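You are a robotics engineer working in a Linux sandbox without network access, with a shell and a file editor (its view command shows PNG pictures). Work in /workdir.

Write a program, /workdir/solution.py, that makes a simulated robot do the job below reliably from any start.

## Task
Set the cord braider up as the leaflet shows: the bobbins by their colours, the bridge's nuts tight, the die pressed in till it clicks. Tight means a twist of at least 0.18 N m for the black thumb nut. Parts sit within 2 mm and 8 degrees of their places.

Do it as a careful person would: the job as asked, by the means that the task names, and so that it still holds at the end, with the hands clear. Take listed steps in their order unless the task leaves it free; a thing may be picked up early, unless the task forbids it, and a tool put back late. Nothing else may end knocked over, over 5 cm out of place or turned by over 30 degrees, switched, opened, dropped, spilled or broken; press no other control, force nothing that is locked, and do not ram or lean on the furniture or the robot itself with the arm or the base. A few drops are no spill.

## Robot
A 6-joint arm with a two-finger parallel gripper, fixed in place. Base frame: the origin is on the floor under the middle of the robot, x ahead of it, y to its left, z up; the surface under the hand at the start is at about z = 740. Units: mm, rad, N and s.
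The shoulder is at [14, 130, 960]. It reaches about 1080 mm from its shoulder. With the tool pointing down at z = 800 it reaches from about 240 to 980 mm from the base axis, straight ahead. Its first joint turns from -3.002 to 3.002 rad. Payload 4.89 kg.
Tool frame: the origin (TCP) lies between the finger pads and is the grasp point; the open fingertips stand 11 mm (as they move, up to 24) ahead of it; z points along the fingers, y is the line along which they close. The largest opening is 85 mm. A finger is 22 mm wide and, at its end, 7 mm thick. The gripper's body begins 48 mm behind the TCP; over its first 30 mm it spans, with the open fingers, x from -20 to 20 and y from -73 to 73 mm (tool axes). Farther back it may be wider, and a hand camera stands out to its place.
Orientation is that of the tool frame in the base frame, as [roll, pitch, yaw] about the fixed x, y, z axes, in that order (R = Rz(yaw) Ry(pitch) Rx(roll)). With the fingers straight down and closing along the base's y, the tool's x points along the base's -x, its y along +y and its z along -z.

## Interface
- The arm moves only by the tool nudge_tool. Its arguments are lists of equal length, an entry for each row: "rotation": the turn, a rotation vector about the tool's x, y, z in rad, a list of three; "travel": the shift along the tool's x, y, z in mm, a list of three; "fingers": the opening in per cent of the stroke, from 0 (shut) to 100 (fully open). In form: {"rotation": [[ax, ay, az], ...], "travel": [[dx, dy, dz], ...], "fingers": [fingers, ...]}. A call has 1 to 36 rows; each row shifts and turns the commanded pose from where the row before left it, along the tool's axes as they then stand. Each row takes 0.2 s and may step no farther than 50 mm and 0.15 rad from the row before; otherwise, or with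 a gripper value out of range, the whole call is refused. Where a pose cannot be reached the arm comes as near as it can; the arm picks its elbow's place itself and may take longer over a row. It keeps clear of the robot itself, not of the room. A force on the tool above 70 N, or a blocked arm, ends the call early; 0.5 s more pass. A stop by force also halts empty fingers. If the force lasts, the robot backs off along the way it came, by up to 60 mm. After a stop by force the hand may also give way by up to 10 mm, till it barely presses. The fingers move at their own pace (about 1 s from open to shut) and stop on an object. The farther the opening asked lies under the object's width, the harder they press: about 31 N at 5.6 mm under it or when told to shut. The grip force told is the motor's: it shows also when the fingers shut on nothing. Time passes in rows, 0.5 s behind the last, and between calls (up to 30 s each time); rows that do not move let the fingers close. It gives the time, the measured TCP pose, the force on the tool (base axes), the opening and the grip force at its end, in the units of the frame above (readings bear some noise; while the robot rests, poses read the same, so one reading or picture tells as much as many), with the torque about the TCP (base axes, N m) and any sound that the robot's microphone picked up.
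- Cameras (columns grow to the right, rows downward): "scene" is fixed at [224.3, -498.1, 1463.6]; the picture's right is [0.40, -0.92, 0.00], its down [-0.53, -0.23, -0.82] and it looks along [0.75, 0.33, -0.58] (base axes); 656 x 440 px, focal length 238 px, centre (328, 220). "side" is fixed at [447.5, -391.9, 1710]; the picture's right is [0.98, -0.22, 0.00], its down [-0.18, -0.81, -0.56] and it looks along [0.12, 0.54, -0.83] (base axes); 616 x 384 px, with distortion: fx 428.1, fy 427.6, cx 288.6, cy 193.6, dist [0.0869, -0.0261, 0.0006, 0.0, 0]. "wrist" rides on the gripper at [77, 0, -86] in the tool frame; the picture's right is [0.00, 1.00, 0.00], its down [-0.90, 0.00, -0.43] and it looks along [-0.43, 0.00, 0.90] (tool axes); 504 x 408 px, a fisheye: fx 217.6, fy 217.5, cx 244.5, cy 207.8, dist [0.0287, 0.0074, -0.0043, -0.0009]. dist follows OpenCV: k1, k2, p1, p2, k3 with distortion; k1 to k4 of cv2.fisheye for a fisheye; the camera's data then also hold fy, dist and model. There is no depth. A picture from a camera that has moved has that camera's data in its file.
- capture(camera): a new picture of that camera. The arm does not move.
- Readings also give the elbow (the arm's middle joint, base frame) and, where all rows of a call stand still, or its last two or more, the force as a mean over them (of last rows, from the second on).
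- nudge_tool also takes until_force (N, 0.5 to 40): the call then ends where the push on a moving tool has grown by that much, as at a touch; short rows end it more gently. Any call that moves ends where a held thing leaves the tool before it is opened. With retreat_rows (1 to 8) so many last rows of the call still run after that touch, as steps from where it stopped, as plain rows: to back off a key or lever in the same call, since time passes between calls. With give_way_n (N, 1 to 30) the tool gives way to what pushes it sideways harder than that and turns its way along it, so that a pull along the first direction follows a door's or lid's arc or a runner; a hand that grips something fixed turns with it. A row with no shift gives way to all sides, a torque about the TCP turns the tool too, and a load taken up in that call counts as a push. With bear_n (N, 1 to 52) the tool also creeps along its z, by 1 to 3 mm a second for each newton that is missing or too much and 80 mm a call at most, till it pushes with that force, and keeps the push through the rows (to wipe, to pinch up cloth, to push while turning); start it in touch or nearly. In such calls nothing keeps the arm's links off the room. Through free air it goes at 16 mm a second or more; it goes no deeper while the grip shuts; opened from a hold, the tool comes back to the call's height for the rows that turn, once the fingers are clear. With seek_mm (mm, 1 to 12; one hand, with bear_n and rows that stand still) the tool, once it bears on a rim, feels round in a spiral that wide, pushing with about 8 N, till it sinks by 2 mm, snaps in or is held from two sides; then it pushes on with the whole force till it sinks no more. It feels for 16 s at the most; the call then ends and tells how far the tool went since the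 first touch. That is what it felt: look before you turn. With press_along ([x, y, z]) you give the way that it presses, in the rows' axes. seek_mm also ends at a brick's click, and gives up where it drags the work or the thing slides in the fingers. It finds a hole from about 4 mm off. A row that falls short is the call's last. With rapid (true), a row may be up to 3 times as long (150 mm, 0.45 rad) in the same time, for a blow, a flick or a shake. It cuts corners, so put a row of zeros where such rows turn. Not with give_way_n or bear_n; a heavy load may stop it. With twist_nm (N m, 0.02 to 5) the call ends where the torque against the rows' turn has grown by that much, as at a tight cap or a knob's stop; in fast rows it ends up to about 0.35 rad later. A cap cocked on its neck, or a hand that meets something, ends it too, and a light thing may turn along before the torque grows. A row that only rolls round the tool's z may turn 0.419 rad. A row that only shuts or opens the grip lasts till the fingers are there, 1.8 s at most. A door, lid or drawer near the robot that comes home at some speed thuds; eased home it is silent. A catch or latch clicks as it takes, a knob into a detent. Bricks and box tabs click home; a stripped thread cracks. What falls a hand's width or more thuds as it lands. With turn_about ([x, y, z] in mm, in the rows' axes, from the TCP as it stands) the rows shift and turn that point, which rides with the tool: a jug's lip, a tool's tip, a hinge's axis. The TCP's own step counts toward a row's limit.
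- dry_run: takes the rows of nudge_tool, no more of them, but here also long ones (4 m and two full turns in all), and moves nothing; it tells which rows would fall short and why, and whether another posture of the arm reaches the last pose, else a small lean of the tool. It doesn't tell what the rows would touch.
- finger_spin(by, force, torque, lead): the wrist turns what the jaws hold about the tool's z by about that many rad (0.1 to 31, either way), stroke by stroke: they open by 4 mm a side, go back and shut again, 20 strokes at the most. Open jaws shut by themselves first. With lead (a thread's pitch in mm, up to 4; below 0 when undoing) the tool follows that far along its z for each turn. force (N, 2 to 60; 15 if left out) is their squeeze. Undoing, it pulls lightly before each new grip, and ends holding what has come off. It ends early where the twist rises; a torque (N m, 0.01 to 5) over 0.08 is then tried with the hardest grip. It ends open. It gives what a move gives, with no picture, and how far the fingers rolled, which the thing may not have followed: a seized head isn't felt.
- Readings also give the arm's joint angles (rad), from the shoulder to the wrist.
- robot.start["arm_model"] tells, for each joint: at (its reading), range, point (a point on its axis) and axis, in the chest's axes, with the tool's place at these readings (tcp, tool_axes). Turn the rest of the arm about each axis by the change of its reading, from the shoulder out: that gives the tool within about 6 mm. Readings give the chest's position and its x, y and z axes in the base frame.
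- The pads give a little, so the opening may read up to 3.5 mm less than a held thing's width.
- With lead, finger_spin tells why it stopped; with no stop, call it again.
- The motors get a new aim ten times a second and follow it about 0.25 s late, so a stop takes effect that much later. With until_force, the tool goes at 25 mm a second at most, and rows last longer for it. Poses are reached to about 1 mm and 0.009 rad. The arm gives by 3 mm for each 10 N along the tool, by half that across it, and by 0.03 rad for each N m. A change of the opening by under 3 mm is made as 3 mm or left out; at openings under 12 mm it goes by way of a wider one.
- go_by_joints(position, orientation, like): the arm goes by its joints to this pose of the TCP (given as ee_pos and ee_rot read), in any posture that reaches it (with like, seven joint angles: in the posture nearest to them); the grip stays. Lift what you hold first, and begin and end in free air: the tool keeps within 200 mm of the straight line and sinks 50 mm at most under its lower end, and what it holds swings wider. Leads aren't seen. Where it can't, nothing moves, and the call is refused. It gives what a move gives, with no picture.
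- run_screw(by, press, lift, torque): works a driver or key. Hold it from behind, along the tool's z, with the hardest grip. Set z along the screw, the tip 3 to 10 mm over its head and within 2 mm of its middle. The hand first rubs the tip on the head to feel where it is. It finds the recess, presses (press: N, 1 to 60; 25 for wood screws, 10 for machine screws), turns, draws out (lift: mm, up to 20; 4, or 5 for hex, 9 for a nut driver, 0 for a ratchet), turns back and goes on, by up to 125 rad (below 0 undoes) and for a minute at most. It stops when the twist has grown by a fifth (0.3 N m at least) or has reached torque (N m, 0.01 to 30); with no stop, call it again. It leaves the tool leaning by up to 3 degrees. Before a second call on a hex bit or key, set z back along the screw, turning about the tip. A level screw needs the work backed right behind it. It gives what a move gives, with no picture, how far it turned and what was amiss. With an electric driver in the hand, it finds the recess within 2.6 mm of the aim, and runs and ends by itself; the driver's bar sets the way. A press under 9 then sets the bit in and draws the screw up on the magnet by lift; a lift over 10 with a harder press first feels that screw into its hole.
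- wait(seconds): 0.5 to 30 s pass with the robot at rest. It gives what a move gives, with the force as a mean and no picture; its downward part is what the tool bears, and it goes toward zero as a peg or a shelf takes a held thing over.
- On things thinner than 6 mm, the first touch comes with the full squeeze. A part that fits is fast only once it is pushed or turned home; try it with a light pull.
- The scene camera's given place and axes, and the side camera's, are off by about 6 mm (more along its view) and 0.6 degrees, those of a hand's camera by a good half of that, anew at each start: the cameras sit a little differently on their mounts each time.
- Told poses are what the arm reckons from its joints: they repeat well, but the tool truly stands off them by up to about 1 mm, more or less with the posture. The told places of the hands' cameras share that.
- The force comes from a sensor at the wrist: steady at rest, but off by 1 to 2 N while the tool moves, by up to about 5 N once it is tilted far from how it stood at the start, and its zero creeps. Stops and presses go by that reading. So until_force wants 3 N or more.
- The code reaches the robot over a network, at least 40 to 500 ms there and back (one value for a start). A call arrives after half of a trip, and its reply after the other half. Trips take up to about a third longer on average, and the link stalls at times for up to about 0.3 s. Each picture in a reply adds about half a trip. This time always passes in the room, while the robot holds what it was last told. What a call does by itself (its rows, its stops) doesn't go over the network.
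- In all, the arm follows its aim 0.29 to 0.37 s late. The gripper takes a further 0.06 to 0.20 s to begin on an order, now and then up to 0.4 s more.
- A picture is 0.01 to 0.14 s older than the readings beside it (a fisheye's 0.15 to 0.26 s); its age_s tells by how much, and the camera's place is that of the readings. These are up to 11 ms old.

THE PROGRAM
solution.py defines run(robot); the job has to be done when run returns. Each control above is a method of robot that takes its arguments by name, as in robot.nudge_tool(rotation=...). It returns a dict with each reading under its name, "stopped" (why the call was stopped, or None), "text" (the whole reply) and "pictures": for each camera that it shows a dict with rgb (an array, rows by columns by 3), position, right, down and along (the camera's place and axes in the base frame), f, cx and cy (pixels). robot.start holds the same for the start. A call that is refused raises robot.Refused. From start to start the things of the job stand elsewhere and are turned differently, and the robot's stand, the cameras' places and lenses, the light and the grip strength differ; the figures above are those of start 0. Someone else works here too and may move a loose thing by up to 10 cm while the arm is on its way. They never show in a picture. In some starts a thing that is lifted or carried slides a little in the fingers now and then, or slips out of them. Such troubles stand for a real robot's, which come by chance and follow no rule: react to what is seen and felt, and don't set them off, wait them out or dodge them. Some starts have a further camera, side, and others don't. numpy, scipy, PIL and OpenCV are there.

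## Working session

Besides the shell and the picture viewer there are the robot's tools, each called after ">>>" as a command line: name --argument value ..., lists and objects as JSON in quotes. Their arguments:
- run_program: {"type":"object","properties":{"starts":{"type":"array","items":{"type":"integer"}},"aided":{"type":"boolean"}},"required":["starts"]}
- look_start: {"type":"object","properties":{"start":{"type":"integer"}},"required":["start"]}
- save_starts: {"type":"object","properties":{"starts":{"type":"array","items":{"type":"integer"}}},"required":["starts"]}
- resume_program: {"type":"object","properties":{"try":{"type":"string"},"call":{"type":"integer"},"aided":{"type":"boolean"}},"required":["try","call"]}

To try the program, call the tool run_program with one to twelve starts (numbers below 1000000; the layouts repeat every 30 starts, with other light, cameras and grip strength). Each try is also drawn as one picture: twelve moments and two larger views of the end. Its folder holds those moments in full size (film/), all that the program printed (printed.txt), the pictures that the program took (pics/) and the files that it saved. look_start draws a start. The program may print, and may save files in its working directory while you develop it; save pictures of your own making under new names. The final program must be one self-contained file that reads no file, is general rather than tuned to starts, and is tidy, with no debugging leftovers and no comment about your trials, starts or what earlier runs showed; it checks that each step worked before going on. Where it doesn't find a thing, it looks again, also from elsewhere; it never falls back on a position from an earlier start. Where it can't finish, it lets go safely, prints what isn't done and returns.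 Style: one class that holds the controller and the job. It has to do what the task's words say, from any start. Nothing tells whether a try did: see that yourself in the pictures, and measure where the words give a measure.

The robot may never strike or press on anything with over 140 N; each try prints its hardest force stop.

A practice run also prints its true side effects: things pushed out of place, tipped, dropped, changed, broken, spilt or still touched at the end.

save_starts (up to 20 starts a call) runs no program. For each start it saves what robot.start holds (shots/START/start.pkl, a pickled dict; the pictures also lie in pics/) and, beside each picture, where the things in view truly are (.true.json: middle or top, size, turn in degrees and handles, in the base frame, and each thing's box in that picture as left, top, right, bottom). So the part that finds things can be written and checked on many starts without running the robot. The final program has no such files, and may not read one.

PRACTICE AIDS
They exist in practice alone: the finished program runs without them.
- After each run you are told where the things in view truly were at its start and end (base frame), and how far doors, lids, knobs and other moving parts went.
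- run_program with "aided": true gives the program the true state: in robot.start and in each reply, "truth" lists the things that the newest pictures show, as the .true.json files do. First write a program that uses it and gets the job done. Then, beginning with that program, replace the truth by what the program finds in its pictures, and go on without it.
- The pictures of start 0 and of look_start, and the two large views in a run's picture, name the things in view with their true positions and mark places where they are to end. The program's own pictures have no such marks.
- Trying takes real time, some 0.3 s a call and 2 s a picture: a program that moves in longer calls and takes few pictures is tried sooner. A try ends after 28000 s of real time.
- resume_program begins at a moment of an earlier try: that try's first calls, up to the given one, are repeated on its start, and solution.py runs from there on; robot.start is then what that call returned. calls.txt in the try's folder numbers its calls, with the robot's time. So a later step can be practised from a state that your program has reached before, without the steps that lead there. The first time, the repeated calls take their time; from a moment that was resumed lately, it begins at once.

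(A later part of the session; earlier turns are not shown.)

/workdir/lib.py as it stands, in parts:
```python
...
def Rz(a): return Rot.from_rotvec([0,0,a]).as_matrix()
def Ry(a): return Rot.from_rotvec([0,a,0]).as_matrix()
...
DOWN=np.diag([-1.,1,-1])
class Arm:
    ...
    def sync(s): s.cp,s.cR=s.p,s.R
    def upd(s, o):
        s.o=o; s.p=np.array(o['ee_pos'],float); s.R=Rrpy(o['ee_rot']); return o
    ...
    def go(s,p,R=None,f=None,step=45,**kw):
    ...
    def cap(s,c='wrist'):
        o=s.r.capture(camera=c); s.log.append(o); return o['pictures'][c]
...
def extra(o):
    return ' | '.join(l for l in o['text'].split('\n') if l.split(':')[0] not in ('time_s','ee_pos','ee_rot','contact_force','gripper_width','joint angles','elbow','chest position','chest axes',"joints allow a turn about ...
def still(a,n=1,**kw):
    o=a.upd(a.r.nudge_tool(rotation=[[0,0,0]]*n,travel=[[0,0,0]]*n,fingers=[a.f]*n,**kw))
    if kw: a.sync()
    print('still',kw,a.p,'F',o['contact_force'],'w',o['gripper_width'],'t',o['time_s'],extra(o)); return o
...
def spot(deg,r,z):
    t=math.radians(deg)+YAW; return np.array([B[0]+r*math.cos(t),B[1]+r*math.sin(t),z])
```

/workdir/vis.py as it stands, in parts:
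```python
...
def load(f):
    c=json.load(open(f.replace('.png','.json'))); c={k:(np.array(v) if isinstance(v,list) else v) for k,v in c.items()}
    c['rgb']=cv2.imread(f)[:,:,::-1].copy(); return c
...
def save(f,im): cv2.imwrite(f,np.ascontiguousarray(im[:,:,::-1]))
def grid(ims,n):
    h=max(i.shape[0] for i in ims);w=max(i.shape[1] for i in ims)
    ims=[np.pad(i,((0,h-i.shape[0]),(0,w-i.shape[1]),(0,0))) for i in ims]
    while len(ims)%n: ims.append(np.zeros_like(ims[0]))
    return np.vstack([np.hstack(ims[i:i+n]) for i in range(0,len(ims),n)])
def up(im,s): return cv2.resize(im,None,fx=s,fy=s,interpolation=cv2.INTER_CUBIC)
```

View /workdir/v/a.png

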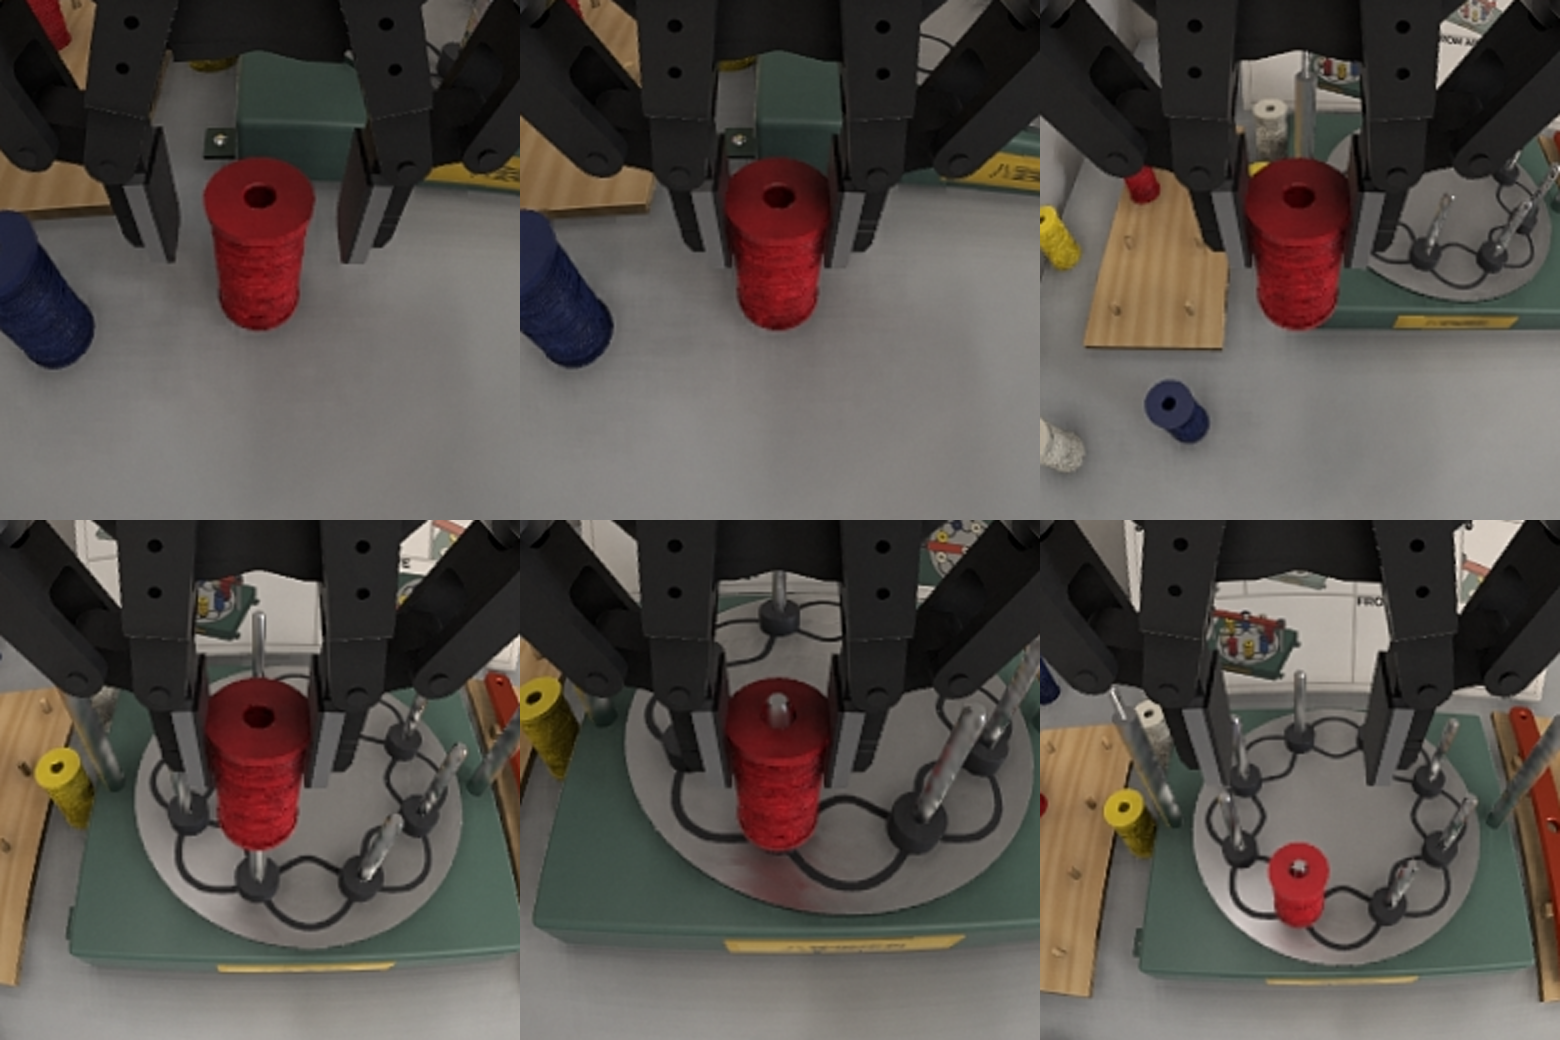

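>>> run_program --starts '[0]'

```text
start 0: the program ran to its end; ended at 23 s after 16 calls; force stops 2, the hardest at 70 N; side effects: none; picture: runs/008_start0/film.png
truly, at the start (base frame, mm): scarlet bobbin middle [548.0, 250.0, 768.0], turned -18.0 degrees; ivory bobbin middle [502.0, 425.0, 768.0], turned -148.0 degrees; navy bobbin middle [903.0, 439.0, 768.0], turned 10.0 degrees; lemon bobbin middle [718.0, 279.0, 768.0], turned -92.0 degrees; ivory bobbin middle [805.0, 276.0, 771.0], turned -166.0 degrees; scarlet bobbin middle [748.0, 397.0, 776.0], turned -90.0 degrees; lemon bobbin middle [681.0, 467.0, 768.0], turned 76.0 degrees; navy bobbin middle [531.0, 329.0, 768.0], turned 101.0 degrees; die bridge middle [721.0, -58.0, 762.0], turned -3.0 degrees; black thumb nut middle [462.0, -137.0, 747.0], turned 93.0 degrees; black thumb nut middle [713.0, -188.0, 747.0], turned 122.0 degrees; braiding die middle [737.0, -117.0, 759.0], turned -86.0 degrees
truly, at the end (base frame, mm): scarlet bobbin middle [548.0, 250.0, 768.0], turned -18.0 degrees; ivory bobbin middle [502.0, 425.0, 768.0], turned -148.0 degrees; navy bobbin middle [903.0, 439.0, 768.0], turned 10.0 degrees; lemon bobbin middle [718.0, 279.0, 768.0], turned -92.0 degrees; ivory bobbin middle [805.0, 276.0, 771.0], turned -166.0 degrees; scarlet bobbin middle [748.0, 397.0, 776.0], turned -90.0 degrees; lemon bobbin middle [681.0, 467.0, 768.0], turned 76.0 degrees; navy bobbin middle [531.0, 329.0, 768.0], turned 101.0 degrees; die bridge middle [721.0, -58.0, 762.0], turned -3.0 degrees; black thumb nut middle [462.0, -137.0, 747.0], turned 93.0 degrees; black thumb nut middle [713.0, -188.0, 747.0], turned 122.0 degrees; braiding die middle [737.0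, -117.0, 759.0], turned -86.0 degrees; braider leaflet middle [978.0, 104.0, 873.0], turned -89.0 degrees; bridge board middle [719.0, -85.0, 749.0], turned -93.0 degrees; bobbin board middle [716.0, 365.0, 751.0], turned -90.0 degrees; pinion spindle middle [713.0, -255.0, 775.0], turned -90.0 degrees
go [721. -58. 960.] -> [719.7 -57.7 960.1] [-3.138, 0.0, 3.086] F [-0.2, -0.1, 0.1] w 47.3 t 3.7 
go [721. -58. 830.] -> [720.7 -59.6 858.6] [-3.141, -0.005, 3.086] F [0.2, -0.6, 0.5] w 47.3 t 5.2 ft_torque: [0.08, 0.02, 0.01] | grip_force: 0.1 | stops so far: 1, the hardest at 70 N | stopped in row 3: the force on the tool passed its limit at 70 N (the readings are from after the stop); the commanded pose is now the measured one
go [721. -58. 779.] -> [721.3 -63.9 803.2] [3.072, -0.002, 3.089] F [0.4, 0.1, 0.3] w 47.3 t 7.4 ft_torque: [-0.03, 0.05, 0.03] | grip_force: 0.0 | stops so far: 2, the hardest at 70 N | stopped in row 6: the force on the tool passed its limit at 70 N (the readings are from after the stop); the commanded pose is now the measured one
still {} [721.9 -65.5 803.4] F [0.2, -0.2, 0.0] w 0.0 t 10.0 mean force: [0.1, -0.44, 0.28] | ft_torque: [0.01, 0.03, 0.01] | grip_force: 23.4 | stops so far: 2, the hardest at 70 N
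go [721. -58. 970.] -> [721.1 -56.5 969.2] [3.088, -0.002, 3.089] F [-0.2, 0.0, -0.1] w 0.0 t 11.8 
go [717.6 124.5 970. ] -> [718.  126.6 967.1] [3.138, -0.017, -1.574] F [0.0, -0.4, -0.1] w 0.0 t 15.2 
go [717.6 124.5 945. ] -> [718.5 125.1 942.2] [3.138, -0.016, -1.576] F [-0.2, -0.3, 0.0] w 0.0 t 16.2 
go [717.6 124.5 895. ] -> [718.5 125.2 892.1] [3.138, -0.016, -1.576] F [0.4, -0.4, 0.5] w 0.0 t 19.8 ft_torque: [0.05, 0.06, 0.03] | grip_force: 23.8 | stops so far: 2, the hardest at 70 N
still {} [718.5 125.2 892.4] F [0.4, -0.3, 0.3] w 42.8 t 21.8 mean force: [0.38, -0.12, 0.15] | ft_torque: [0.03, 0.05, 0.01] | grip_force: 0.0 | stops so far: 2, the hardest at 70 N
go [717.6 124.5 980. ] -> [717.8 126.4 977.4] [3.14, -0.016, -1.576] F [0.3, -0.1, -0.5] w 42.8 t 23.1
```

```bash
cd /workdir; cat > main.py <<'EOF'
def run(robot):
    a=Arm(robot)
    yb=math.radians(-3); R=Rz(yb)@DOWN; off=36
    P=np.array([721,-58,0.])+off*R[:,0]
    a.go(P+[0,0,960],R,f=50); a.go(P+[0,0,830],step=25); a.cap(); a.go(P+[0,0,777],step=15)
    a.f=0; still(a,3); a.cap()
    a.go(P+[0,0,970]); still(a,3); a.cap()
    R=Rz(YAW+math.pi/2)@DOWN; Q=off*R[:,0]
    a.go(Q+spot(0,0,970),R); a.go(Q+spot(0,0,940)); a.cap()
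    o=a.go(Q+spot(0,0,895),step=4,until_force=5); a.cap()
    if a.p[2]>910:
        still(a,2,bear_n=8,seek_mm=4); a.cap()
    a.f=50; still(a); a.go(Q+spot(0,0,980)); a.cap()
    # nut
    a.go([462,-137,980],DOWN); a.go([462,-137,800]); a.go([462,-137,768],step=10); a.f=0; still(a); a.cap()
    a.go([462,-137,980]); a.cap(); a.go(spot(270,120,980),Rz(-math.pi/2)@DOWN);a.go(spot(270,120,950));a.cap()
    a.go(spot(270,120,915),step=3,until_force=4); a.cap()
    pickle.dump(a.log,open('log.pkl','wb'))
EOF
cat lib.py main.py > solution.py
```

```text
(no output)
```

>>> run_program --starts '[0]' --aided true

```text
start 0: the program ran to its end; ended at 40 s after 29 calls; force stops 0; side effects: br nut0 is still touched; picture: runs/009_start0/film.png
truly, at the start (base frame, mm): scarlet bobbin middle [548.0, 250.0, 768.0], turned -18.0 degrees; ivory bobbin middle [502.0, 425.0, 768.0], turned -148.0 degrees; navy bobbin middle [903.0, 439.0, 768.0], turned 10.0 degrees; lemon bobbin middle [718.0, 279.0, 768.0], turned -92.0 degrees; ivory bobbin middle [805.0, 276.0, 771.0], turned -166.0 degrees; scarlet bobbin middle [748.0, 397.0, 776.0], turned -90.0 degrees; lemon bobbin middle [681.0, 467.0, 768.0], turned 76.0 degrees; navy bobbin middle [531.0, 329.0, 768.0], turned 101.0 degrees; die bridge middle [721.0, -58.0, 762.0], turned -3.0 degrees; black thumb nut middle [462.0, -137.0, 747.0], turned 93.0 degrees; black thumb nut middle [713.0, -188.0, 747.0], turned 122.0 degrees; braiding die middle [737.0, -117.0, 759.0], turned -86.0 degrees
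truly, at the end (base frame, mm): scarlet bobbin middle [548.0, 250.0, 768.0], turned -18.0 degrees; ivory bobbin middle [502.0, 425.0, 768.0], turned -148.0 degrees; navy bobbin middle [903.0, 439.0, 768.0], turned 10.0 degrees; lemon bobbin middle [718.0, 279.0, 768.0], turned -92.0 degrees; ivory bobbin middle [805.0, 276.0, 771.0], turned -166.0 degrees; scarlet bobbin middle [748.0, 397.0, 776.0], turned -90.0 degrees; lemon bobbin middle [681.0, 467.0, 768.0], turned 76.0 degrees; navy bobbin middle [531.0, 329.0, 768.0], turned 101.0 degrees; die bridge middle [713.0, -57.0, 762.0], turned -3.0 degrees; black thumb nut middle [718.0, 4.0, 918.0], turned 15.0 degrees; black thumb nut middle [713.0, -188.0, 747.0], turned 122.0 degrees; braiding die middle [737.0, -117.0, 759.0], turned -86.0 degrees; bridge board middle [719.0, -85.0, 749.0], turned -93.0 degrees; braider leaflet middle [978.0, 104.0, 873.0], turned -89.0 degrees; pinion spindle middle [713.0, -255.0, 775.0], turned -90.0 degrees; brass bush middle [603.0, -255.0, 754.0], turned -90.0 degrees
go [685.  -56.1 960. ] -> [684.1 -56.8 959.1] [-3.14, 0.0, 3.084] F [-0.4, -0.6, -0.1] w 42.3 t 3.0 
go [685.  -56.1 830. ] -> [684.3 -56.3 829. ] [-3.14, 0.002, 3.086] F [-0.3, -0.3, 0.1] w 42.3 t 5.0 
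go [685.  -56.1 777. ] -> [684.7 -56.4 776.5] [-3.14, 0.002, 3.086] F [0.0, -0.4, 0.0] w 42.3 t 6.8 
still {} [684.7 -56.4 776.7] F [0.7, -0.5, 0.6] w 24.0 t 8.6 mean force: [0.19, -0.25, 0.45] | ft_torque: [0.04, 0.12, 0.02] | grip_force: 31.2
go [685.  -56.1 970. ] -> [684.3 -56.3 969.4] [-3.138, 0.007, 3.086] F [-0.1, 0.1, 0.2] w 0.0 t 10.4 ft_torque: [0.0, -0.02, 0.01] | grip_force: 25.0 | stopped in row 5: the held thing left the tool; the commanded pose is now the measured one
still {} [684.4 -56.3 969.4] F [-0.1, -0.4, -0.3] w 0.0 t 11.8 mean force: [-0.14, -0.44, -0.29] | ft_torque: [0.05, -0.01, 0.01] | grip_force: 25.1
go [717.5  88.5 970. ] -> [717.3  89.1 969.7] [3.14, -0.004, -1.573] F [0.1, -0.3, -0.2] w 0.0 t 15.2 
go [717.5  88.5 940. ] -> [717.4  89.  940. ] [3.14, -0.002, -1.574] F [-0.1, -0.1, 0.0] w 0.0 t 16.2 
go [717.5  88.5 895. ] -> [717.7  88.9 894.8] [3.142, -0.002, -1.574] F [0.0, -0.6, 0.5] w 0.0 t 19.6 ft_torque: [0.1, -0.01, 0.01] | grip_force: 25.1
still {} [717.6  88.9 894.8] F [0.2, -0.4, 0.4] w 42.3 t 21.6 mean force: [0.16, -0.35, 0.4] | ft_torque: [0.05, 0.03, 0.01] | grip_force: 0.1
go [717.5  88.5 980. ] -> [717.2  89.  978.7] [3.142, -0.002, -1.574] F [-0.3, -0.6, -0.3] w 42.3 t 22.8 
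go [ 462 -137  980] -> [ 461.8 -137.   978.8] [3.137, 0.0, 3.138] F [0.1, 0.3, 0.1] w 42.3 t 26.2 
go [ 462 -137  800] -> [ 462.2 -136.7  799.2] [3.138, -0.005, 3.14] F [0.7, -0.3, 0.4] w 42.3 t 27.7 
go [ 462 -137  768] -> [ 461.8 -136.4  767.4] [3.138, -0.003, 3.14] F [0.2, -0.5, 0.3] w 42.3 t 29.3 
still {} [ 461.8 -136.4  767.6] F [0.6, -0.2, 0.5] w 26.0 t 30.7 mean force: [0.2, -0.28, 0.46] | ft_torque: [0.01, 0.08, 0.03] | grip_force: 30.7
go [ 462 -137  980] -> [ 461.9 -136.4  979. ] [3.138, -0.003, 3.14] F [0.3, -0.1, 0.0] w 25.2 t 32.6 
go [717.2   4.5 980. ] -> [717.3   5.2 979.9] [3.14, 0.0, 1.574] F [-0.3, -0.3, -0.2] w 25.2 t 36.1 
go [717.2   4.5 950. ] -> [717.    4.9 948.8] [3.142, 0.0, 1.576] F [-0.3, -0.6, -0.1] w 25.2 t 37.0 
go [717.2   4.5 915. ] -> [717.9   4.9 938.5] [3.14, 0.0, 1.576] F [0.2, 0.0, 0.0] w 25.2 t 39.3 ft_torque: [0.0, 0.02, 0.0] | grip_force: 31.1 | stopped in row 7: the force on the tool changed by as much as was asked; the commanded pose now lies on the row's line, as far along as the tool got
```

```bash
cd /workdir; head -12 runs/009*/printed.txt; python3 -c "
from ba0 import *
import pickle
L=pickle.load(open('runs/009_start0/log.pkl','rb'))
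ims=[up(o['pictures']['wrist']['rgb'][::-1,::-1][60:,130:390],1.5) for o in L[1:]]
save('v/a.png',grid(ims,5))
"
```

```text
go [685.  -56.1 960. ] -> [684.1 -56.8 959.1] [-3.14, 0.0, 3.084] F [-0.4, -0.6, -0.1] w 42.3 t 3.0 
go [685.  -56.1 830. ] -> [684.3 -56.3 829. ] [-3.14, 0.002, 3.086] F [-0.3, -0.3, 0.1] w 42.3 t 5.0 
go [685.  -56.1 777. ] -> [684.7 -56.4 776.5] [-3.14, 0.002, 3.086] F [0.0, -0.4, 0.0] w 42.3 t 6.8 
still {} [684.7 -56.4 776.7] F [0.7, -0.5, 0.6] w 24.0 t 8.6 mean force: [0.19, -0.25, 0.45] | ft_torque: [0.04, 0.12, 0.02] | grip_force: 31.2
go [685.  -56.1 970. ] -> [684.3 -56.3 969.4] [-3.138, 0.007, 3.086] F [-0.1, 0.1, 0.2] w 0.0 t 10.4 ft_torque: [0.0, -0.02, 0.01] | grip_force: 25.0 | stopped in row 5: the held thing left the tool; the commanded pose is now the measured one
still {} [684.4 -56.3 969.4] F [-0.1, -0.4, -0.3] w 0.0 t 11.8 mean force: [-0.14, -0.44, -0.29] | ft_torque: [0.05, -0.01, 0.01] | grip_force: 25.1
go [717.5  88.5 970. ] -> [717.3  89.1 969.7] [3.14, -0.004, -1.573] F [0.1, -0.3, -0.2] w 0.0 t 15.2 
go [717.5  88.5 940. ] -> [717.4  89.  940. ] [3.14, -0.002, -1.574] F [-0.1, -0.1, 0.0] w 0.0 t 16.2 
go [717.5  88.5 895. ] -> [717.7  88.9 894.8] [3.142, -0.002, -1.574] F [0.0, -0.6, 0.5] w 0.0 t 19.6 ft_torque: [0.1, -0.01, 0.01] | grip_force: 25.1
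still {} [717.6  88.9 894.8] F [0.2, -0.4, 0.4] w 42.3 t 21.6 mean force: [0.16, -0.35, 0.4] | ft_torque: [0.05, 0.03, 0.01] | grip_force: 0.1
go [717.5  88.5 980. ] -> [717.2  89.  978.7] [3.142, -0.002, -1.574] F [-0.3, -0.6, -0.3] w 42.3 t 22.8 
go [ 462 -137  980] -> [ 461.8 -137.   978.8] [3.137, 0.0, 3.138] F [0.1, 0.3, 0.1] w 42.3 t 26.2 
```

```bash
cd /workdir; cat > main.py <<'EOF'
def run(robot):
    a=Arm(robot)
    yb=math.radians(-3); T=Ry(-math.radians(33)); R=Rz(yb)@T@DOWN
    G=-R[:,2]*17
    P=np.array([721,-58,761.])+G
    a.go(P-R[:,2]*60+[0,0,120],R,f=46); a.go(P-R[:,2]*60,step=25); a.cap(); a.go(P,step=15)
    a.f=0; still(a,3); a.cap()
    a.go(P-R[:,2]*15+[0,0,10],step=8); still(a,3); a.go(P-R[:,2]*15+[0,0,200],step=25); still(a,3); a.cap()
    R=Rz(YAW+math.pi/2)@T@DOWN; Q=-R[:,2]*17
    a.go(Q+spot(0,0,970),R); a.go(Q+spot(0,0,922)); a.cap()
    o=a.go(Q+spot(0,0,885),step=4,until_force=5); a.cap()
    if a.p[2]-Q[2]>900:
        still(a,2,bear_n=8,seek_mm=4,press_along=(R.T@[0,0,-1]).tolist()); a.cap()
    a.f=50; still(a); a.go(Q+spot(0,0,980)); a.cap()
    # nut
    a.go([462,-137,980],DOWN); a.go([462,-137,800]); a.go([462,-137,768],step=10); a.f=0; still(a); a.cap()
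    a.go([462,-137,980]); a.cap(); a.go(spot(270,120,980),Rz(-math.pi/2)@DOWN);a.go(spot(270,120,950));a.cap()
    a.go(spot(270,120,915),step=3,until_force=4); a.cap()
    pickle.dump(a.log,open('log.pkl','wb'))
EOF
cat lib.py main.py > solution.py
```

```text
(no output)
```

>>> run_program --starts '[0]' --aided true

```text
start 0: the program ran to its end; ended at 43 s after 31 calls; force stops 0; side effects: br nut0 is still touched; picture: runs/010_start0/film.png
truly, at the start (base frame, mm): scarlet bobbin middle [548.0, 250.0, 768.0], turned -18.0 degrees; ivory bobbin middle [502.0, 425.0, 768.0], turned -148.0 degrees; navy bobbin middle [903.0, 439.0, 768.0], turned 10.0 degrees; lemon bobbin middle [718.0, 279.0, 768.0], turned -92.0 degrees; ivory bobbin middle [805.0, 276.0, 771.0], turned -166.0 degrees; scarlet bobbin middle [748.0, 397.0, 776.0], turned -90.0 degrees; lemon bobbin middle [681.0, 467.0, 768.0], turned 76.0 degrees; navy bobbin middle [531.0, 329.0, 768.0], turned 101.0 degrees; die bridge middle [721.0, -58.0, 762.0], turned -3.0 degrees; black thumb nut middle [462.0, -137.0, 747.0], turned 93.0 degrees; black thumb nut middle [713.0, -188.0, 747.0], turned 122.0 degrees; braiding die middle [737.0, -117.0, 759.0], turned -86.0 degrees
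truly, at the end (base frame, mm): scarlet bobbin middle [548.0, 250.0, 768.0], turned -18.0 degrees; ivory bobbin middle [502.0, 425.0, 768.0], turned -148.0 degrees; navy bobbin middle [903.0, 439.0, 768.0], turned 10.0 degrees; lemon bobbin middle [718.0, 279.0, 768.0], turned -92.0 degrees; ivory bobbin middle [805.0, 276.0, 771.0], turned -166.0 degrees; scarlet bobbin middle [748.0, 397.0, 776.0], turned -90.0 degrees; lemon bobbin middle [681.0, 467.0, 768.0], turned 76.0 degrees; navy bobbin middle [531.0, 329.0, 768.0], turned 101.0 degrees; die bridge middle [718.0, 125.0, 894.0], turned 90.0 degrees; black thumb nut middle [717.0, 3.0, 919.0], turned 3.0 degrees; black thumb nut middle [713.0, -188.0, 747.0], turned 122.0 degrees; braiding die middle [737.0, -117.0, 759.0], turned -86.0 degrees; bridge board middle [719.0, -85.0, 749.0], turned -93.0 degrees; braider leaflet middle [978.0, 104.0, 873.0], turned -89.0 degrees; pinion spindle middle [713.0, -255.0, 775.0], turned -90.0 degrees; brass bush middle [603.0, -255.0, 754.0], turned -90.0 degrees
 -0.8, -0.4] w 39.3 t 6.7 
still {} [710.7 -58.  775. ] F [0.8, -0.7, -0.5] w 24.0 t 8.6 mean force: [0.48, -0.67, -0.27] | ft_torque: [0.02, -0.04, 0.08] | grip_force: 31.1
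go [703.6 -57.1 797.8] -> [703.5 -57.9 797.1] [-3.14, 0.576, 3.086] F [0.4, -0.1, -1.9] w 24.0 t 10.4 
still {} [703.4 -57.8 797.6] F [0.2, -0.4, -2.1] w 24.0 t 11.8 mean force: [0.2, -0.43, -2.11] | ft_torque: [-0.01, -0.01, 0.05] | grip_force: 30.5
go [703.6 -57.1 987.8] -> [703.4 -57.5 987.6] [-3.14, 0.576, 3.086] F [0.3, -0.6, -2.1] w 24.0 t 14.1 
still {} [703.4 -57.5 987.2] F [0.5, -0.7, -2.2] w 24.0 t 15.5 mean force: [0.28, -0.54, -2.22] | ft_torque: [0.03, -0.01, 0.09] | grip_force: 30.8
go [717.6 115.3 984.3] -> [717.4 114.7 983.4] [-3.14, 0.574, -1.579] F [-1.1, -0.4, 1.8] w 24.0 t 18.9 
go [717.6 115.3 936.3] -> [717.2 114.8 936. ] [-3.14, 0.576, -1.582] F [-0.6, -0.2, 1.7] w 24.0 t 20.1 
go [717.6 115.3 899.3] -> [717.5 115.1 906.8] [3.14, 0.583, -1.578] F [-0.6, 0.0, 3.4] w 24.0 t 23.0 ft_torque: [-0.18, -0.2, 0.01] | grip_force: 31.0 | stopped in row 10: the force on the tool changed by as much as was asked; the commanded pose now lies on the row's line, as far along as the tool got
still {} [717.4 115.2 906.9] F [-1.2, 0.3, 3.1] w 42.8 t 24.6 mean force: [-1.02, 0.09, 3.12] | ft_torque: [-0.32, -0.18, -0.05] | grip_force: 0.0
go [717.6 115.3 994.3] -> [717.2 114.9 994.6] [-3.138, 0.573, -1.576] F [-1.0, 0.4, 2.6] w 42.8 t 25.8 
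go [ 462 -137  980] -> [ 461.1 -137.1  980.6] [-3.14, 0.005, 3.135] F [0.4, 0.3, -0.1] w 42.8 t 29.2 
go [ 462 -137  800] -> [ 461.4 -137.   800.7] [-3.14, 0.0, 3.138] F [0.6, 0.1, 0.2] w 42.8 t 30.8 
go [ 462 -137  768] -> [ 461.1 -136.8  768.3] [-3.14, 0.002, 3.138] F [0.2, 0.0, 0.3] w 42.8 t 32.4 
still {} [ 461.1 -136.8  768.6] F [0.2, -0.2, 0.8] w 26.0 t 33.9 mean force: [0.14, -0.31, 0.43] | ft_torque: [0.04, 0.02, 0.02] | grip_force: 31.6
go [ 462 -137  980] -> [ 461.6 -136.8  980.3] [-3.138, 0.003, 3.138] F [0.3, -0.8, -0.9] w 26.0 t 35.9 
go [717.2   4.5 980. ] -> [717.3   4.7 980.7] [3.14, -0.003, 1.569] F [-0.1, -0.6, 0.0] w 26.0 t 39.3 
go [717.2   4.5 950. ] -> [716.7   4.1 950. ] [-3.14, -0.004, 1.569] F [0.4, -0.2, 0.0] w 26.0 t 40.3 
go [717.2   4.5 915. ] -> [716.9   4.1 940.4] [-3.14, -0.004, 1.569] F [0.3, 0.0, 0.0] w 26.0 t 42.4 ft_torque: [-0.01, 0.02, 0.01] | grip_force: 31.0 | stopped in row 6: the force on the tool changed by as much as was asked; the commanded pose now lies on the row's line, as far along as the tool got
```

```bash
cd /workdir; head -8 runs/010*/printed.txt; python3 -c "
from ba0 import *
import pickle
L=pickle.load(open('runs/010_start0/log.pkl','rb'))
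ims=[up(o['pictures']['wrist']['rgb'][::-1,::-1][40:,150:370],1.5) for o in L[1:]]
save('v/a.png',grid(ims,5))
"
```

```text
go [679.1 -55.8 945.6] -> [678.  -56.8 945.2] [-3.142, 0.574, 3.086] F [0.3, -1.0, -0.6] w 39.3 t 2.9 
go [679.1 -55.8 825.6] -> [678.5 -56.4 824.7] [-3.14, 0.578, 3.086] F [0.3, -0.5, -0.3] w 39.3 t 4.7 
go [711.8 -57.5 775.3] -> [710.8 -57.9 774.9] [-3.14, 0.576, 3.086] F [0.1, -0.8, -0.4] w 39.3 t 6.7 
still {} [710.7 -58.  775. ] F [0.8, -0.7, -0.5] w 24.0 t 8.6 mean force: [0.48, -0.67, -0.27] | ft_torque: [0.02, -0.04, 0.08] | grip_force: 31.1
go [703.6 -57.1 797.8] -> [703.5 -57.9 797.1] [-3.14, 0.576, 3.086] F [0.4, -0.1, -1.9] w 24.0 t 10.4 
still {} [703.4 -57.8 797.6] F [0.2, -0.4, -2.1] w 24.0 t 11.8 mean force: [0.2, -0.43, -2.11] | ft_torque: [-0.01, -0.01, 0.05] | grip_force: 30.5
go [703.6 -57.1 987.8] -> [703.4 -57.5 987.6] [-3.14, 0.576, 3.086] F [0.3, -0.6, -2.1] w 24.0 t 14.1 
still {} [703.4 -57.5 987.2] F [0.5, -0.7, -2.2] w 24.0 t 15.5 mean force: [0.28, -0.54, -2.22] | ft_torque: [0.03, -0.01, 0.09] | grip_force: 30.8
```

View /workdir/v/a.png

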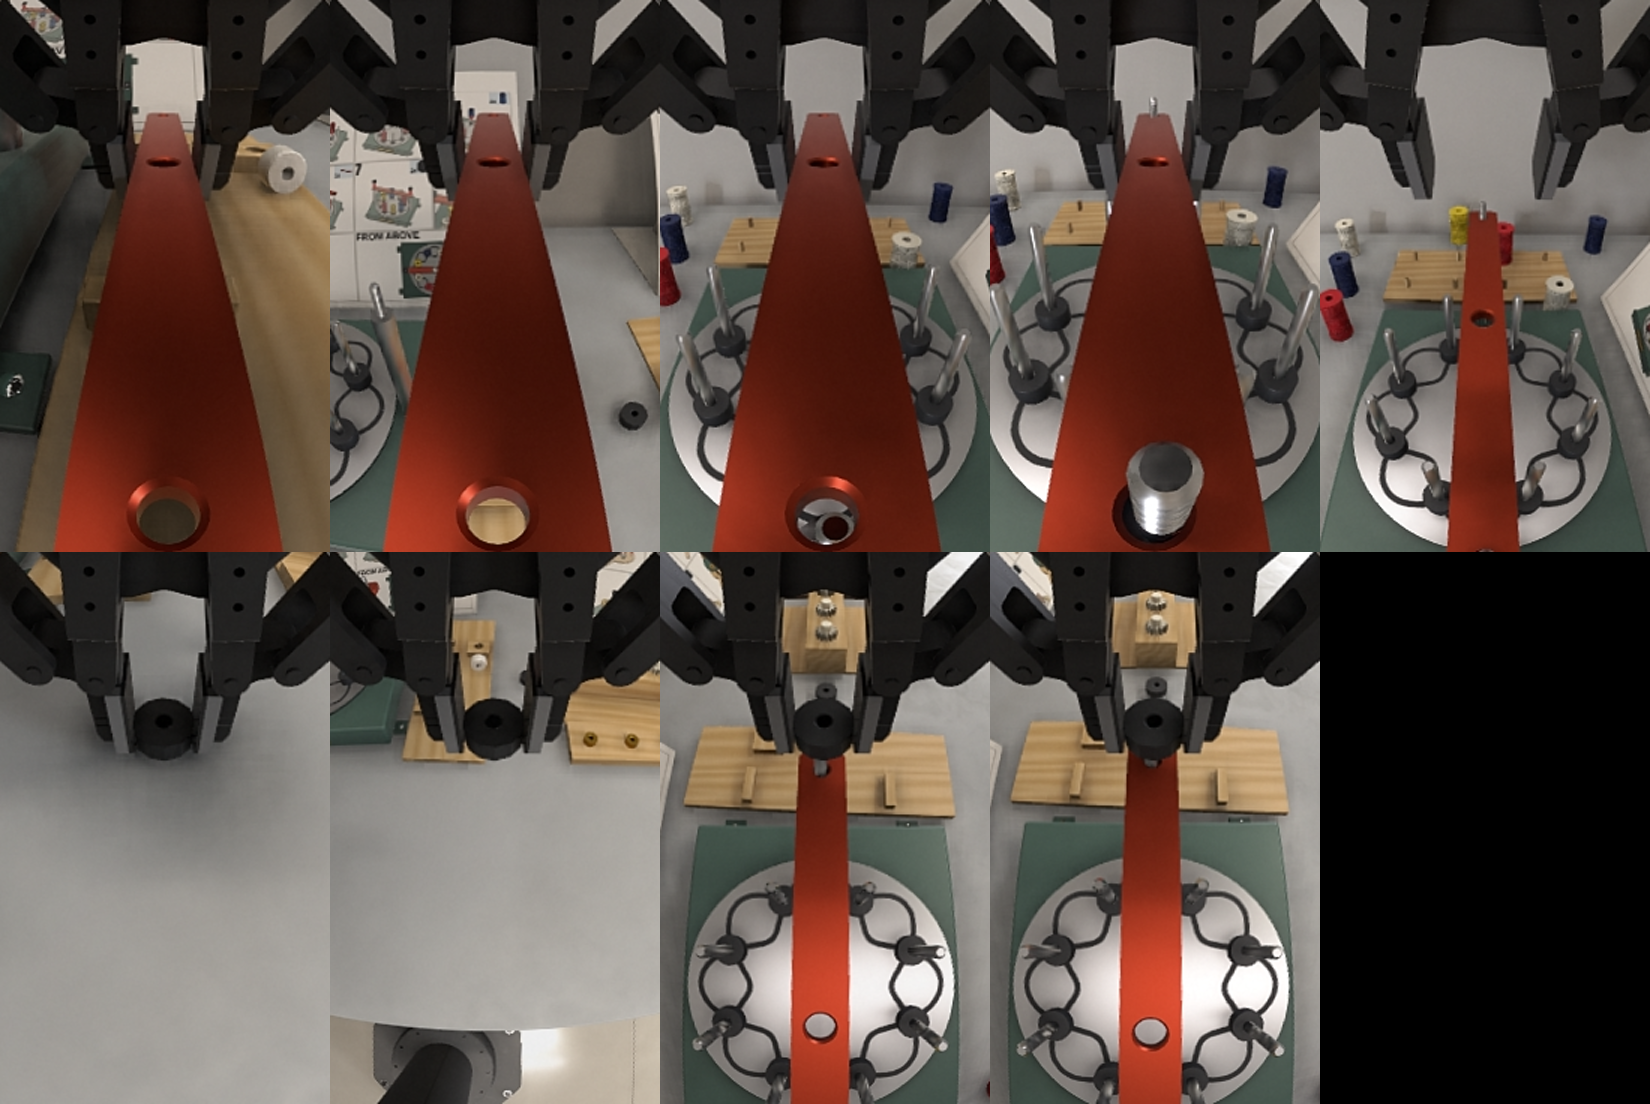

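```bash
cd /workdir; cat > main.py <<'EOF'
def spin(a,**kw):
    o=a.upd(a.r.finger_spin(**kw)); a.sync()
    print('spin',kw,a.p,o['ee_rot'],'F',o['contact_force'],'w',o['gripper_width'],'t',o['time_s'],o['joint angles'][-1],extra(o)); return o
def run(robot):
    a=Arm(robot); a.f=0
    for i in range(4):
        o=spin(a,by=31,lead=1,torque=0.25,force=15)
        a.cap(); print([t for t in a.log[-1].get('truth',[]) if 'nut' in t['name']], [k for k in o if k not in a.log[0]],list(o))
        if o['stopped']: break
    pickle.dump(a.log,open('log.pkl','wb'))
EOF
cat lib.py main.py > solution.py
```

```text
(no output)
```

>>> resume_program --try "runs/010_start0" --call 30 --aided true

```text
start 0: the program ran to its end; ended at 62 s after 2 calls; force stops 0; side effects: none; picture: runs/011_start0/film.png
truly, at the start (base frame, mm): scarlet bobbin middle [548.0, 250.0, 768.0], turned -18.0 degrees; ivory bobbin middle [502.0, 425.0, 768.0], turned -148.0 degrees; navy bobbin middle [903.0, 439.0, 768.0], turned 10.0 degrees; lemon bobbin middle [718.0, 279.0, 768.0], turned -92.0 degrees; ivory bobbin middle [805.0, 276.0, 771.0], turned -166.0 degrees; scarlet bobbin middle [748.0, 397.0, 776.0], turned -90.0 degrees; lemon bobbin middle [681.0, 467.0, 768.0], turned 76.0 degrees; navy bobbin middle [531.0, 329.0, 768.0], turned 101.0 degrees; die bridge middle [721.0, -58.0, 762.0], turned -3.0 degrees; black thumb nut middle [462.0, -137.0, 747.0], turned 93.0 degrees; black thumb nut middle [713.0, -188.0, 747.0], turned 122.0 degrees; braiding die middle [737.0, -117.0, 759.0], turned -86.0 degrees
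truly, at the end (base frame, mm): scarlet bobbin middle [548.0, 250.0, 768.0], turned -18.0 degrees; ivory bobbin middle [502.0, 425.0, 768.0], turned -148.0 degrees; navy bobbin middle [903.0, 439.0, 768.0], turned 10.0 degrees; lemon bobbin middle [718.0, 279.0, 768.0], turned -92.0 degrees; ivory bobbin middle [805.0, 276.0, 771.0], turned -166.0 degrees; scarlet bobbin middle [748.0, 397.0, 776.0], turned -90.0 degrees; lemon bobbin middle [681.0, 467.0, 768.0], turned 76.0 degrees; navy bobbin middle [531.0, 329.0, 768.0], turned 101.0 degrees; die bridge middle [718.0, 125.0, 894.0], turned 90.0 degrees; black thumb nut middle [684.0, -174.0, 747.0], turned 104.0 degrees; black thumb nut middle [713.0, -188.0, 747.0], turned 122.0 degrees; braiding die middle [737.0, -117.0, 759.0], turned -86.0 degrees; bridge board middle [719.0, -85.0, 749.0], turned -93.0 degrees; braider leaflet middle [978.0, 104.0, 873.0], turned -89.0 degrees; pinion spindle middle [713.0, -255.0, 775.0], turned -90.0 degrees; brass bush middle [603.0, -255.0, 754.0], turned -90.0 degrees
spin {'by': 31, 'lead': 1, 'torque': 0.25, 'force': 15} [717.1   3.9 937.3] [3.14, -0.003, -2.62] F [0.1, -0.4, 0.5] w 0.0 t 61.9 -0.721 mean force: [0.4, -0.31, 0.44] | ft_torque: [0.06, 0.02, 0.02] | grip_force: 25.6 | heard: thud | fingers rolled: 1.047 | strokes: 1 | stopped: the grip shut on nothing
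[{'name': 'black thumb nut', 'centre': [684.0, -174.0, 747.0], 'size': [26.0, 26.0, 14.0], 'yaw': 104.0, 'tilt': 180, 'foot_top_z': [740.0, 754.0]}, {'name': 'black thumb nut', 'centre': [713.0, -188.0, 747.0], 'size': [26.0, 26.0, 14.0], 'yaw': 122.0, 'tilt': 0, 'foot_top_z': [740.0, 754.0]}] ['time_s', 'ee_pos', 'ee_rot', 'contact_force', 'mean force', 'ft_torque', 'gripper_width', 'grip_force', 'joint angles', 'elbow', 'chest position', 'chest axes', 'heard', 'fingers rolled', 'strokes'] ['stopped', 'text', 'time_s', 'ee_pos', 'ee_rot', 'contact_force', 'mean force', 'ft_torque', 'gripper_width', 'grip_force', 'joint angles', 'elbow', 'chest position', 'chest axes', 'heard', 'fingers rolled', 'strokes', 'truth', 'pictures']
```

```bash
cd /workdir; cat runs/011*/printed.txt | cut -c1-900
```

```text
spin {'by': 31, 'lead': 1, 'torque': 0.25, 'force': 15} [717.1   3.9 937.3] [3.14, -0.003, -2.62] F [0.1, -0.4, 0.5] w 0.0 t 61.9 -0.721 mean force: [0.4, -0.31, 0.44] | ft_torque: [0.06, 0.02, 0.02] | grip_force: 25.6 | heard: thud | fingers rolled: 1.047 | strokes: 1 | stopped: the grip shut on nothing
[{'name': 'black thumb nut', 'centre': [684.0, -174.0, 747.0], 'size': [26.0, 26.0, 14.0], 'yaw': 104.0, 'tilt': 180, 'foot_top_z': [740.0, 754.0]}, {'name': 'black thumb nut', 'centre': [713.0, -188.0, 747.0], 'size': [26.0, 26.0, 14.0], 'yaw': 122.0, 'tilt': 0, 'foot_top_z': [740.0, 754.0]}] ['time_s', 'ee_pos', 'ee_rot', 'contact_force', 'mean force', 'ft_torque', 'gripper_width', 'grip_force', 'joint angles', 'elbow', 'chest position', 'chest axes', 'heard', 'fingers rolled', 'strokes'] ['stopped', 'text', 'time_s', 'ee_pos', 'ee_rot', 'contact_force', 'mean force', 'ft_torque', 'gripper_width', 'grip_force', 'joint angles', 'elbow', 'chest position', 'chest axes', 'heard',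 'fingers rolled', 'strokes', 'truth', 'pictures']
```

```bash
cd /workdir; cat > main.py <<'EOF'
def spin(a,**kw):
    o=a.upd(a.r.finger_spin(**kw)); a.sync()
    print('spin',kw,a.p,o['ee_rot'],'F',o['contact_force'],'w',o['gripper_width'],'t',o['time_s'],o['joint angles'][-1],extra(o)); return o
def roll(a,ang,st=0.3,dz=0,**kw):
    n=int(math.ceil(abs(ang)/st))
    o=a.upd(a.r.nudge_tool(rotation=[[0,0,ang/n]]*n,travel=[[0,0,dz/n]]*n,fingers=[a.f]*n,**kw)); a.sync()
    print('roll',ang,kw,a.p,o['ee_rot'],'F',o['contact_force'],'w',o['gripper_width'],'t',o['time_s'],o['joint angles'][-1],extra(o)); return o
def nut(a):
    a.cap(); print([(t['centre'],t['yaw'],t['tilt']) for t in a.log[-1].get('truth',[]) if 'nut' in t['name']])
def run(robot):
    a=Arm(robot); a.f=0; print(a.o['time_s'],a.o['joint angles'])
    still(a,2,bear_n=6,seek_mm=3); nut(a)
    roll(a,-1.0,bear_n=5); nut(a)
    roll(a,2.6,bear_n=5); nut(a)
    roll(a,2.6,bear_n=5); nut(a)
    p=a.p
    a.go(p+[0,0,4],step=1,until_force=4); nut(a)
    pickle.dump(a.log,open('log.pkl','wb'))
EOF
cat lib.py main.py > solution.py
```

```text
(no output)
```

>>> resume_program --try "runs/010_start0" --call 30 --aided true

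```text
start 0: the program ran to its end; ended at 54 s after 10 calls; force stops 0; side effects: br nut0 is still touched; picture: runs/012_start0/film.png
truly, at the start (base frame, mm): scarlet bobbin middle [548.0, 250.0, 768.0], turned -18.0 degrees; ivory bobbin middle [502.0, 425.0, 768.0], turned -148.0 degrees; navy bobbin middle [903.0, 439.0, 768.0], turned 10.0 degrees; lemon bobbin middle [718.0, 279.0, 768.0], turned -92.0 degrees; ivory bobbin middle [805.0, 276.0, 771.0], turned -166.0 degrees; scarlet bobbin middle [748.0, 397.0, 776.0], turned -90.0 degrees; lemon bobbin middle [681.0, 467.0, 768.0], turned 76.0 degrees; navy bobbin middle [531.0, 329.0, 768.0], turned 101.0 degrees; die bridge middle [721.0, -58.0, 762.0], turned -3.0 degrees; black thumb nut middle [462.0, -137.0, 747.0], turned 93.0 degrees; black thumb nut middle [713.0, -188.0, 747.0], turned 122.0 degrees; braiding die middle [737.0, -117.0, 759.0], turned -86.0 degrees
truly, at the end (base frame, mm): scarlet bobbin middle [548.0, 250.0, 768.0], turned -18.0 degrees; ivory bobbin middle [502.0, 425.0, 768.0], turned -148.0 degrees; navy bobbin middle [903.0, 439.0, 768.0], turned 10.0 degrees; lemon bobbin middle [718.0, 279.0, 768.0], turned -92.0 degrees; ivory bobbin middle [805.0, 276.0, 771.0], turned -166.0 degrees; scarlet bobbin middle [748.0, 397.0, 776.0], turned -90.0 degrees; lemon bobbin middle [681.0, 467.0, 768.0], turned 76.0 degrees; navy bobbin middle [531.0, 329.0, 768.0], turned 101.0 degrees; die bridge middle [718.0, 125.0, 894.0], turned 90.0 degrees; black thumb nut middle [718.0, 5.0, 911.0], turned -146.0 degrees; black thumb nut middle [713.0, -188.0, 747.0], turned 122.0 degrees; braiding die middle [737.0, -117.0, 759.0], turned -86.0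 degrees; bridge board middle [719.0, -85.0, 749.0], turned -93.0 degrees; braider leaflet middle [978.0, 104.0, 873.0], turned -89.0 degrees; pinion spindle middle [713.0, -255.0, 775.0], turned -90.0 degrees; brass bush middle [603.0, -255.0, 754.0], turned -90.0 degrees
42.4 [-0.201, 0.452, 0.0, 1.539, 1.988, 1.567, 1.374]
still {'bear_n': 6, 'seek_mm': 3} [718.2   5.8 932.4] F [0.6, -0.2, 0.9] w 26.0 t 46.2 mean force: [0.19, 0.57, 4.51] | ft_torque: [0.1, -0.01, 0.03] | grip_force: 30.5 | the tool went since the first touch: [1.3, 1.7, -7.7] | stopped in row 2: it sank and bears again, or is held from two sides; the commanded pose is now the measured one
[([718.0, 5.0, 911.0], 3.0, 0), ([713.0, -188.0, 747.0], 122.0, 0)]
roll -1.0 {'bear_n': 5} [717.9   5.6 930.9] [3.142, -0.004, 2.557] F [-2.6, -1.5, 4.9] w 25.7 t 48.0 0.387 ft_torque: [0.05, 0.08, -0.32] | grip_force: 30.7
[([718.0, 5.0, 911.0], 6.0, 0), ([713.0, -188.0, 747.0], 122.0, 0)]
roll 2.6 {'bear_n': 5} [718.1   5.5 930.5] [3.14, -0.003, -0.026] F [1.2, -1.8, 3.1] w 25.7 t 50.9 2.971 ft_torque: [-0.08, 0.01, 0.05] | grip_force: 30.6
[([718.0, 5.0, 911.0], -142.0, 0), ([713.0, -188.0, 747.0], 122.0, 0)]
roll 2.6 {'bear_n': 5} [718.1   5.4 930.4] [-3.138, 0.0, -0.111] F [-0.4, -0.1, 4.5] w 25.7 t 52.1 3.056 ft_torque: [-0.16, 0.02, 0.03] | grip_force: 30.7 | out of reach, approached as far as the arm can: row 1 (row 1: joint 6 at its end (1 is at the shoulder); short by 0.0 mm and 0.209 rad)
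[([718.0, 5.0, 911.0], -146.0, 0), ([713.0, -188.0, 747.0], 122.0, 0)]
go [718.1   5.4 934.4] -> [718.    5.4 930.4] [-3.134, 0.0, -0.114] F [0.2, -0.4, -0.4] w 25.7 t 54.1 ft_torque: [0.11, 0.06, 0.02] | grip_force: 30.6 | stopped in row 4: the force on the tool changed by as much as was asked; the commanded pose now lies on the row's line, as far along as the tool got
[([718.0, 5.0, 911.0], -146.0, 0), ([713.0, -188.0, 747.0], 122.0, 0)]
```

```bash
cd /workdir; head -3 runs/012*/printed.txt | cut -c1-900
```

```text
42.4 [-0.201, 0.452, 0.0, 1.539, 1.988, 1.567, 1.374]
still {'bear_n': 6, 'seek_mm': 3} [718.2   5.8 932.4] F [0.6, -0.2, 0.9] w 26.0 t 46.2 mean force: [0.19, 0.57, 4.51] | ft_torque: [0.1, -0.01, 0.03] | grip_force: 30.5 | the tool went since the first touch: [1.3, 1.7, -7.7] | stopped in row 2: it sank and bears again, or is held from two sides; the commanded pose is now the measured one
[([718.0, 5.0, 911.0], 3.0, 0), ([713.0, -188.0, 747.0], 122.0, 0)]
```

```bash
cd /workdir; python3 - <<'EOF'
s=open('main.py').read()
s=s[:s.index('def run')]
open('lib.py','a').write(s)
EOF
cat > main.py <<'EOF'
def run(robot):
    a=Arm(robot); a.f=0
    still(a,2,bear_n=6,seek_mm=3)
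    for i in range(4):
        o=spin(a,by=31,lead=1,torque=0.25,force=15); nut(a)
        if 'stopped' in o['text']: break
    a.f=0; still(a,1)
    roll(a,0.6,st=0.05,twist_nm=0.24); nut(a)
    a.f=50; still(a); a.go(a.p+[0,0,50]); nut(a)
    pickle.dump(a.log,open('log.pkl','wb'))
EOF
cat lib.py main.py > solution.py
```

```text
(no output)
```

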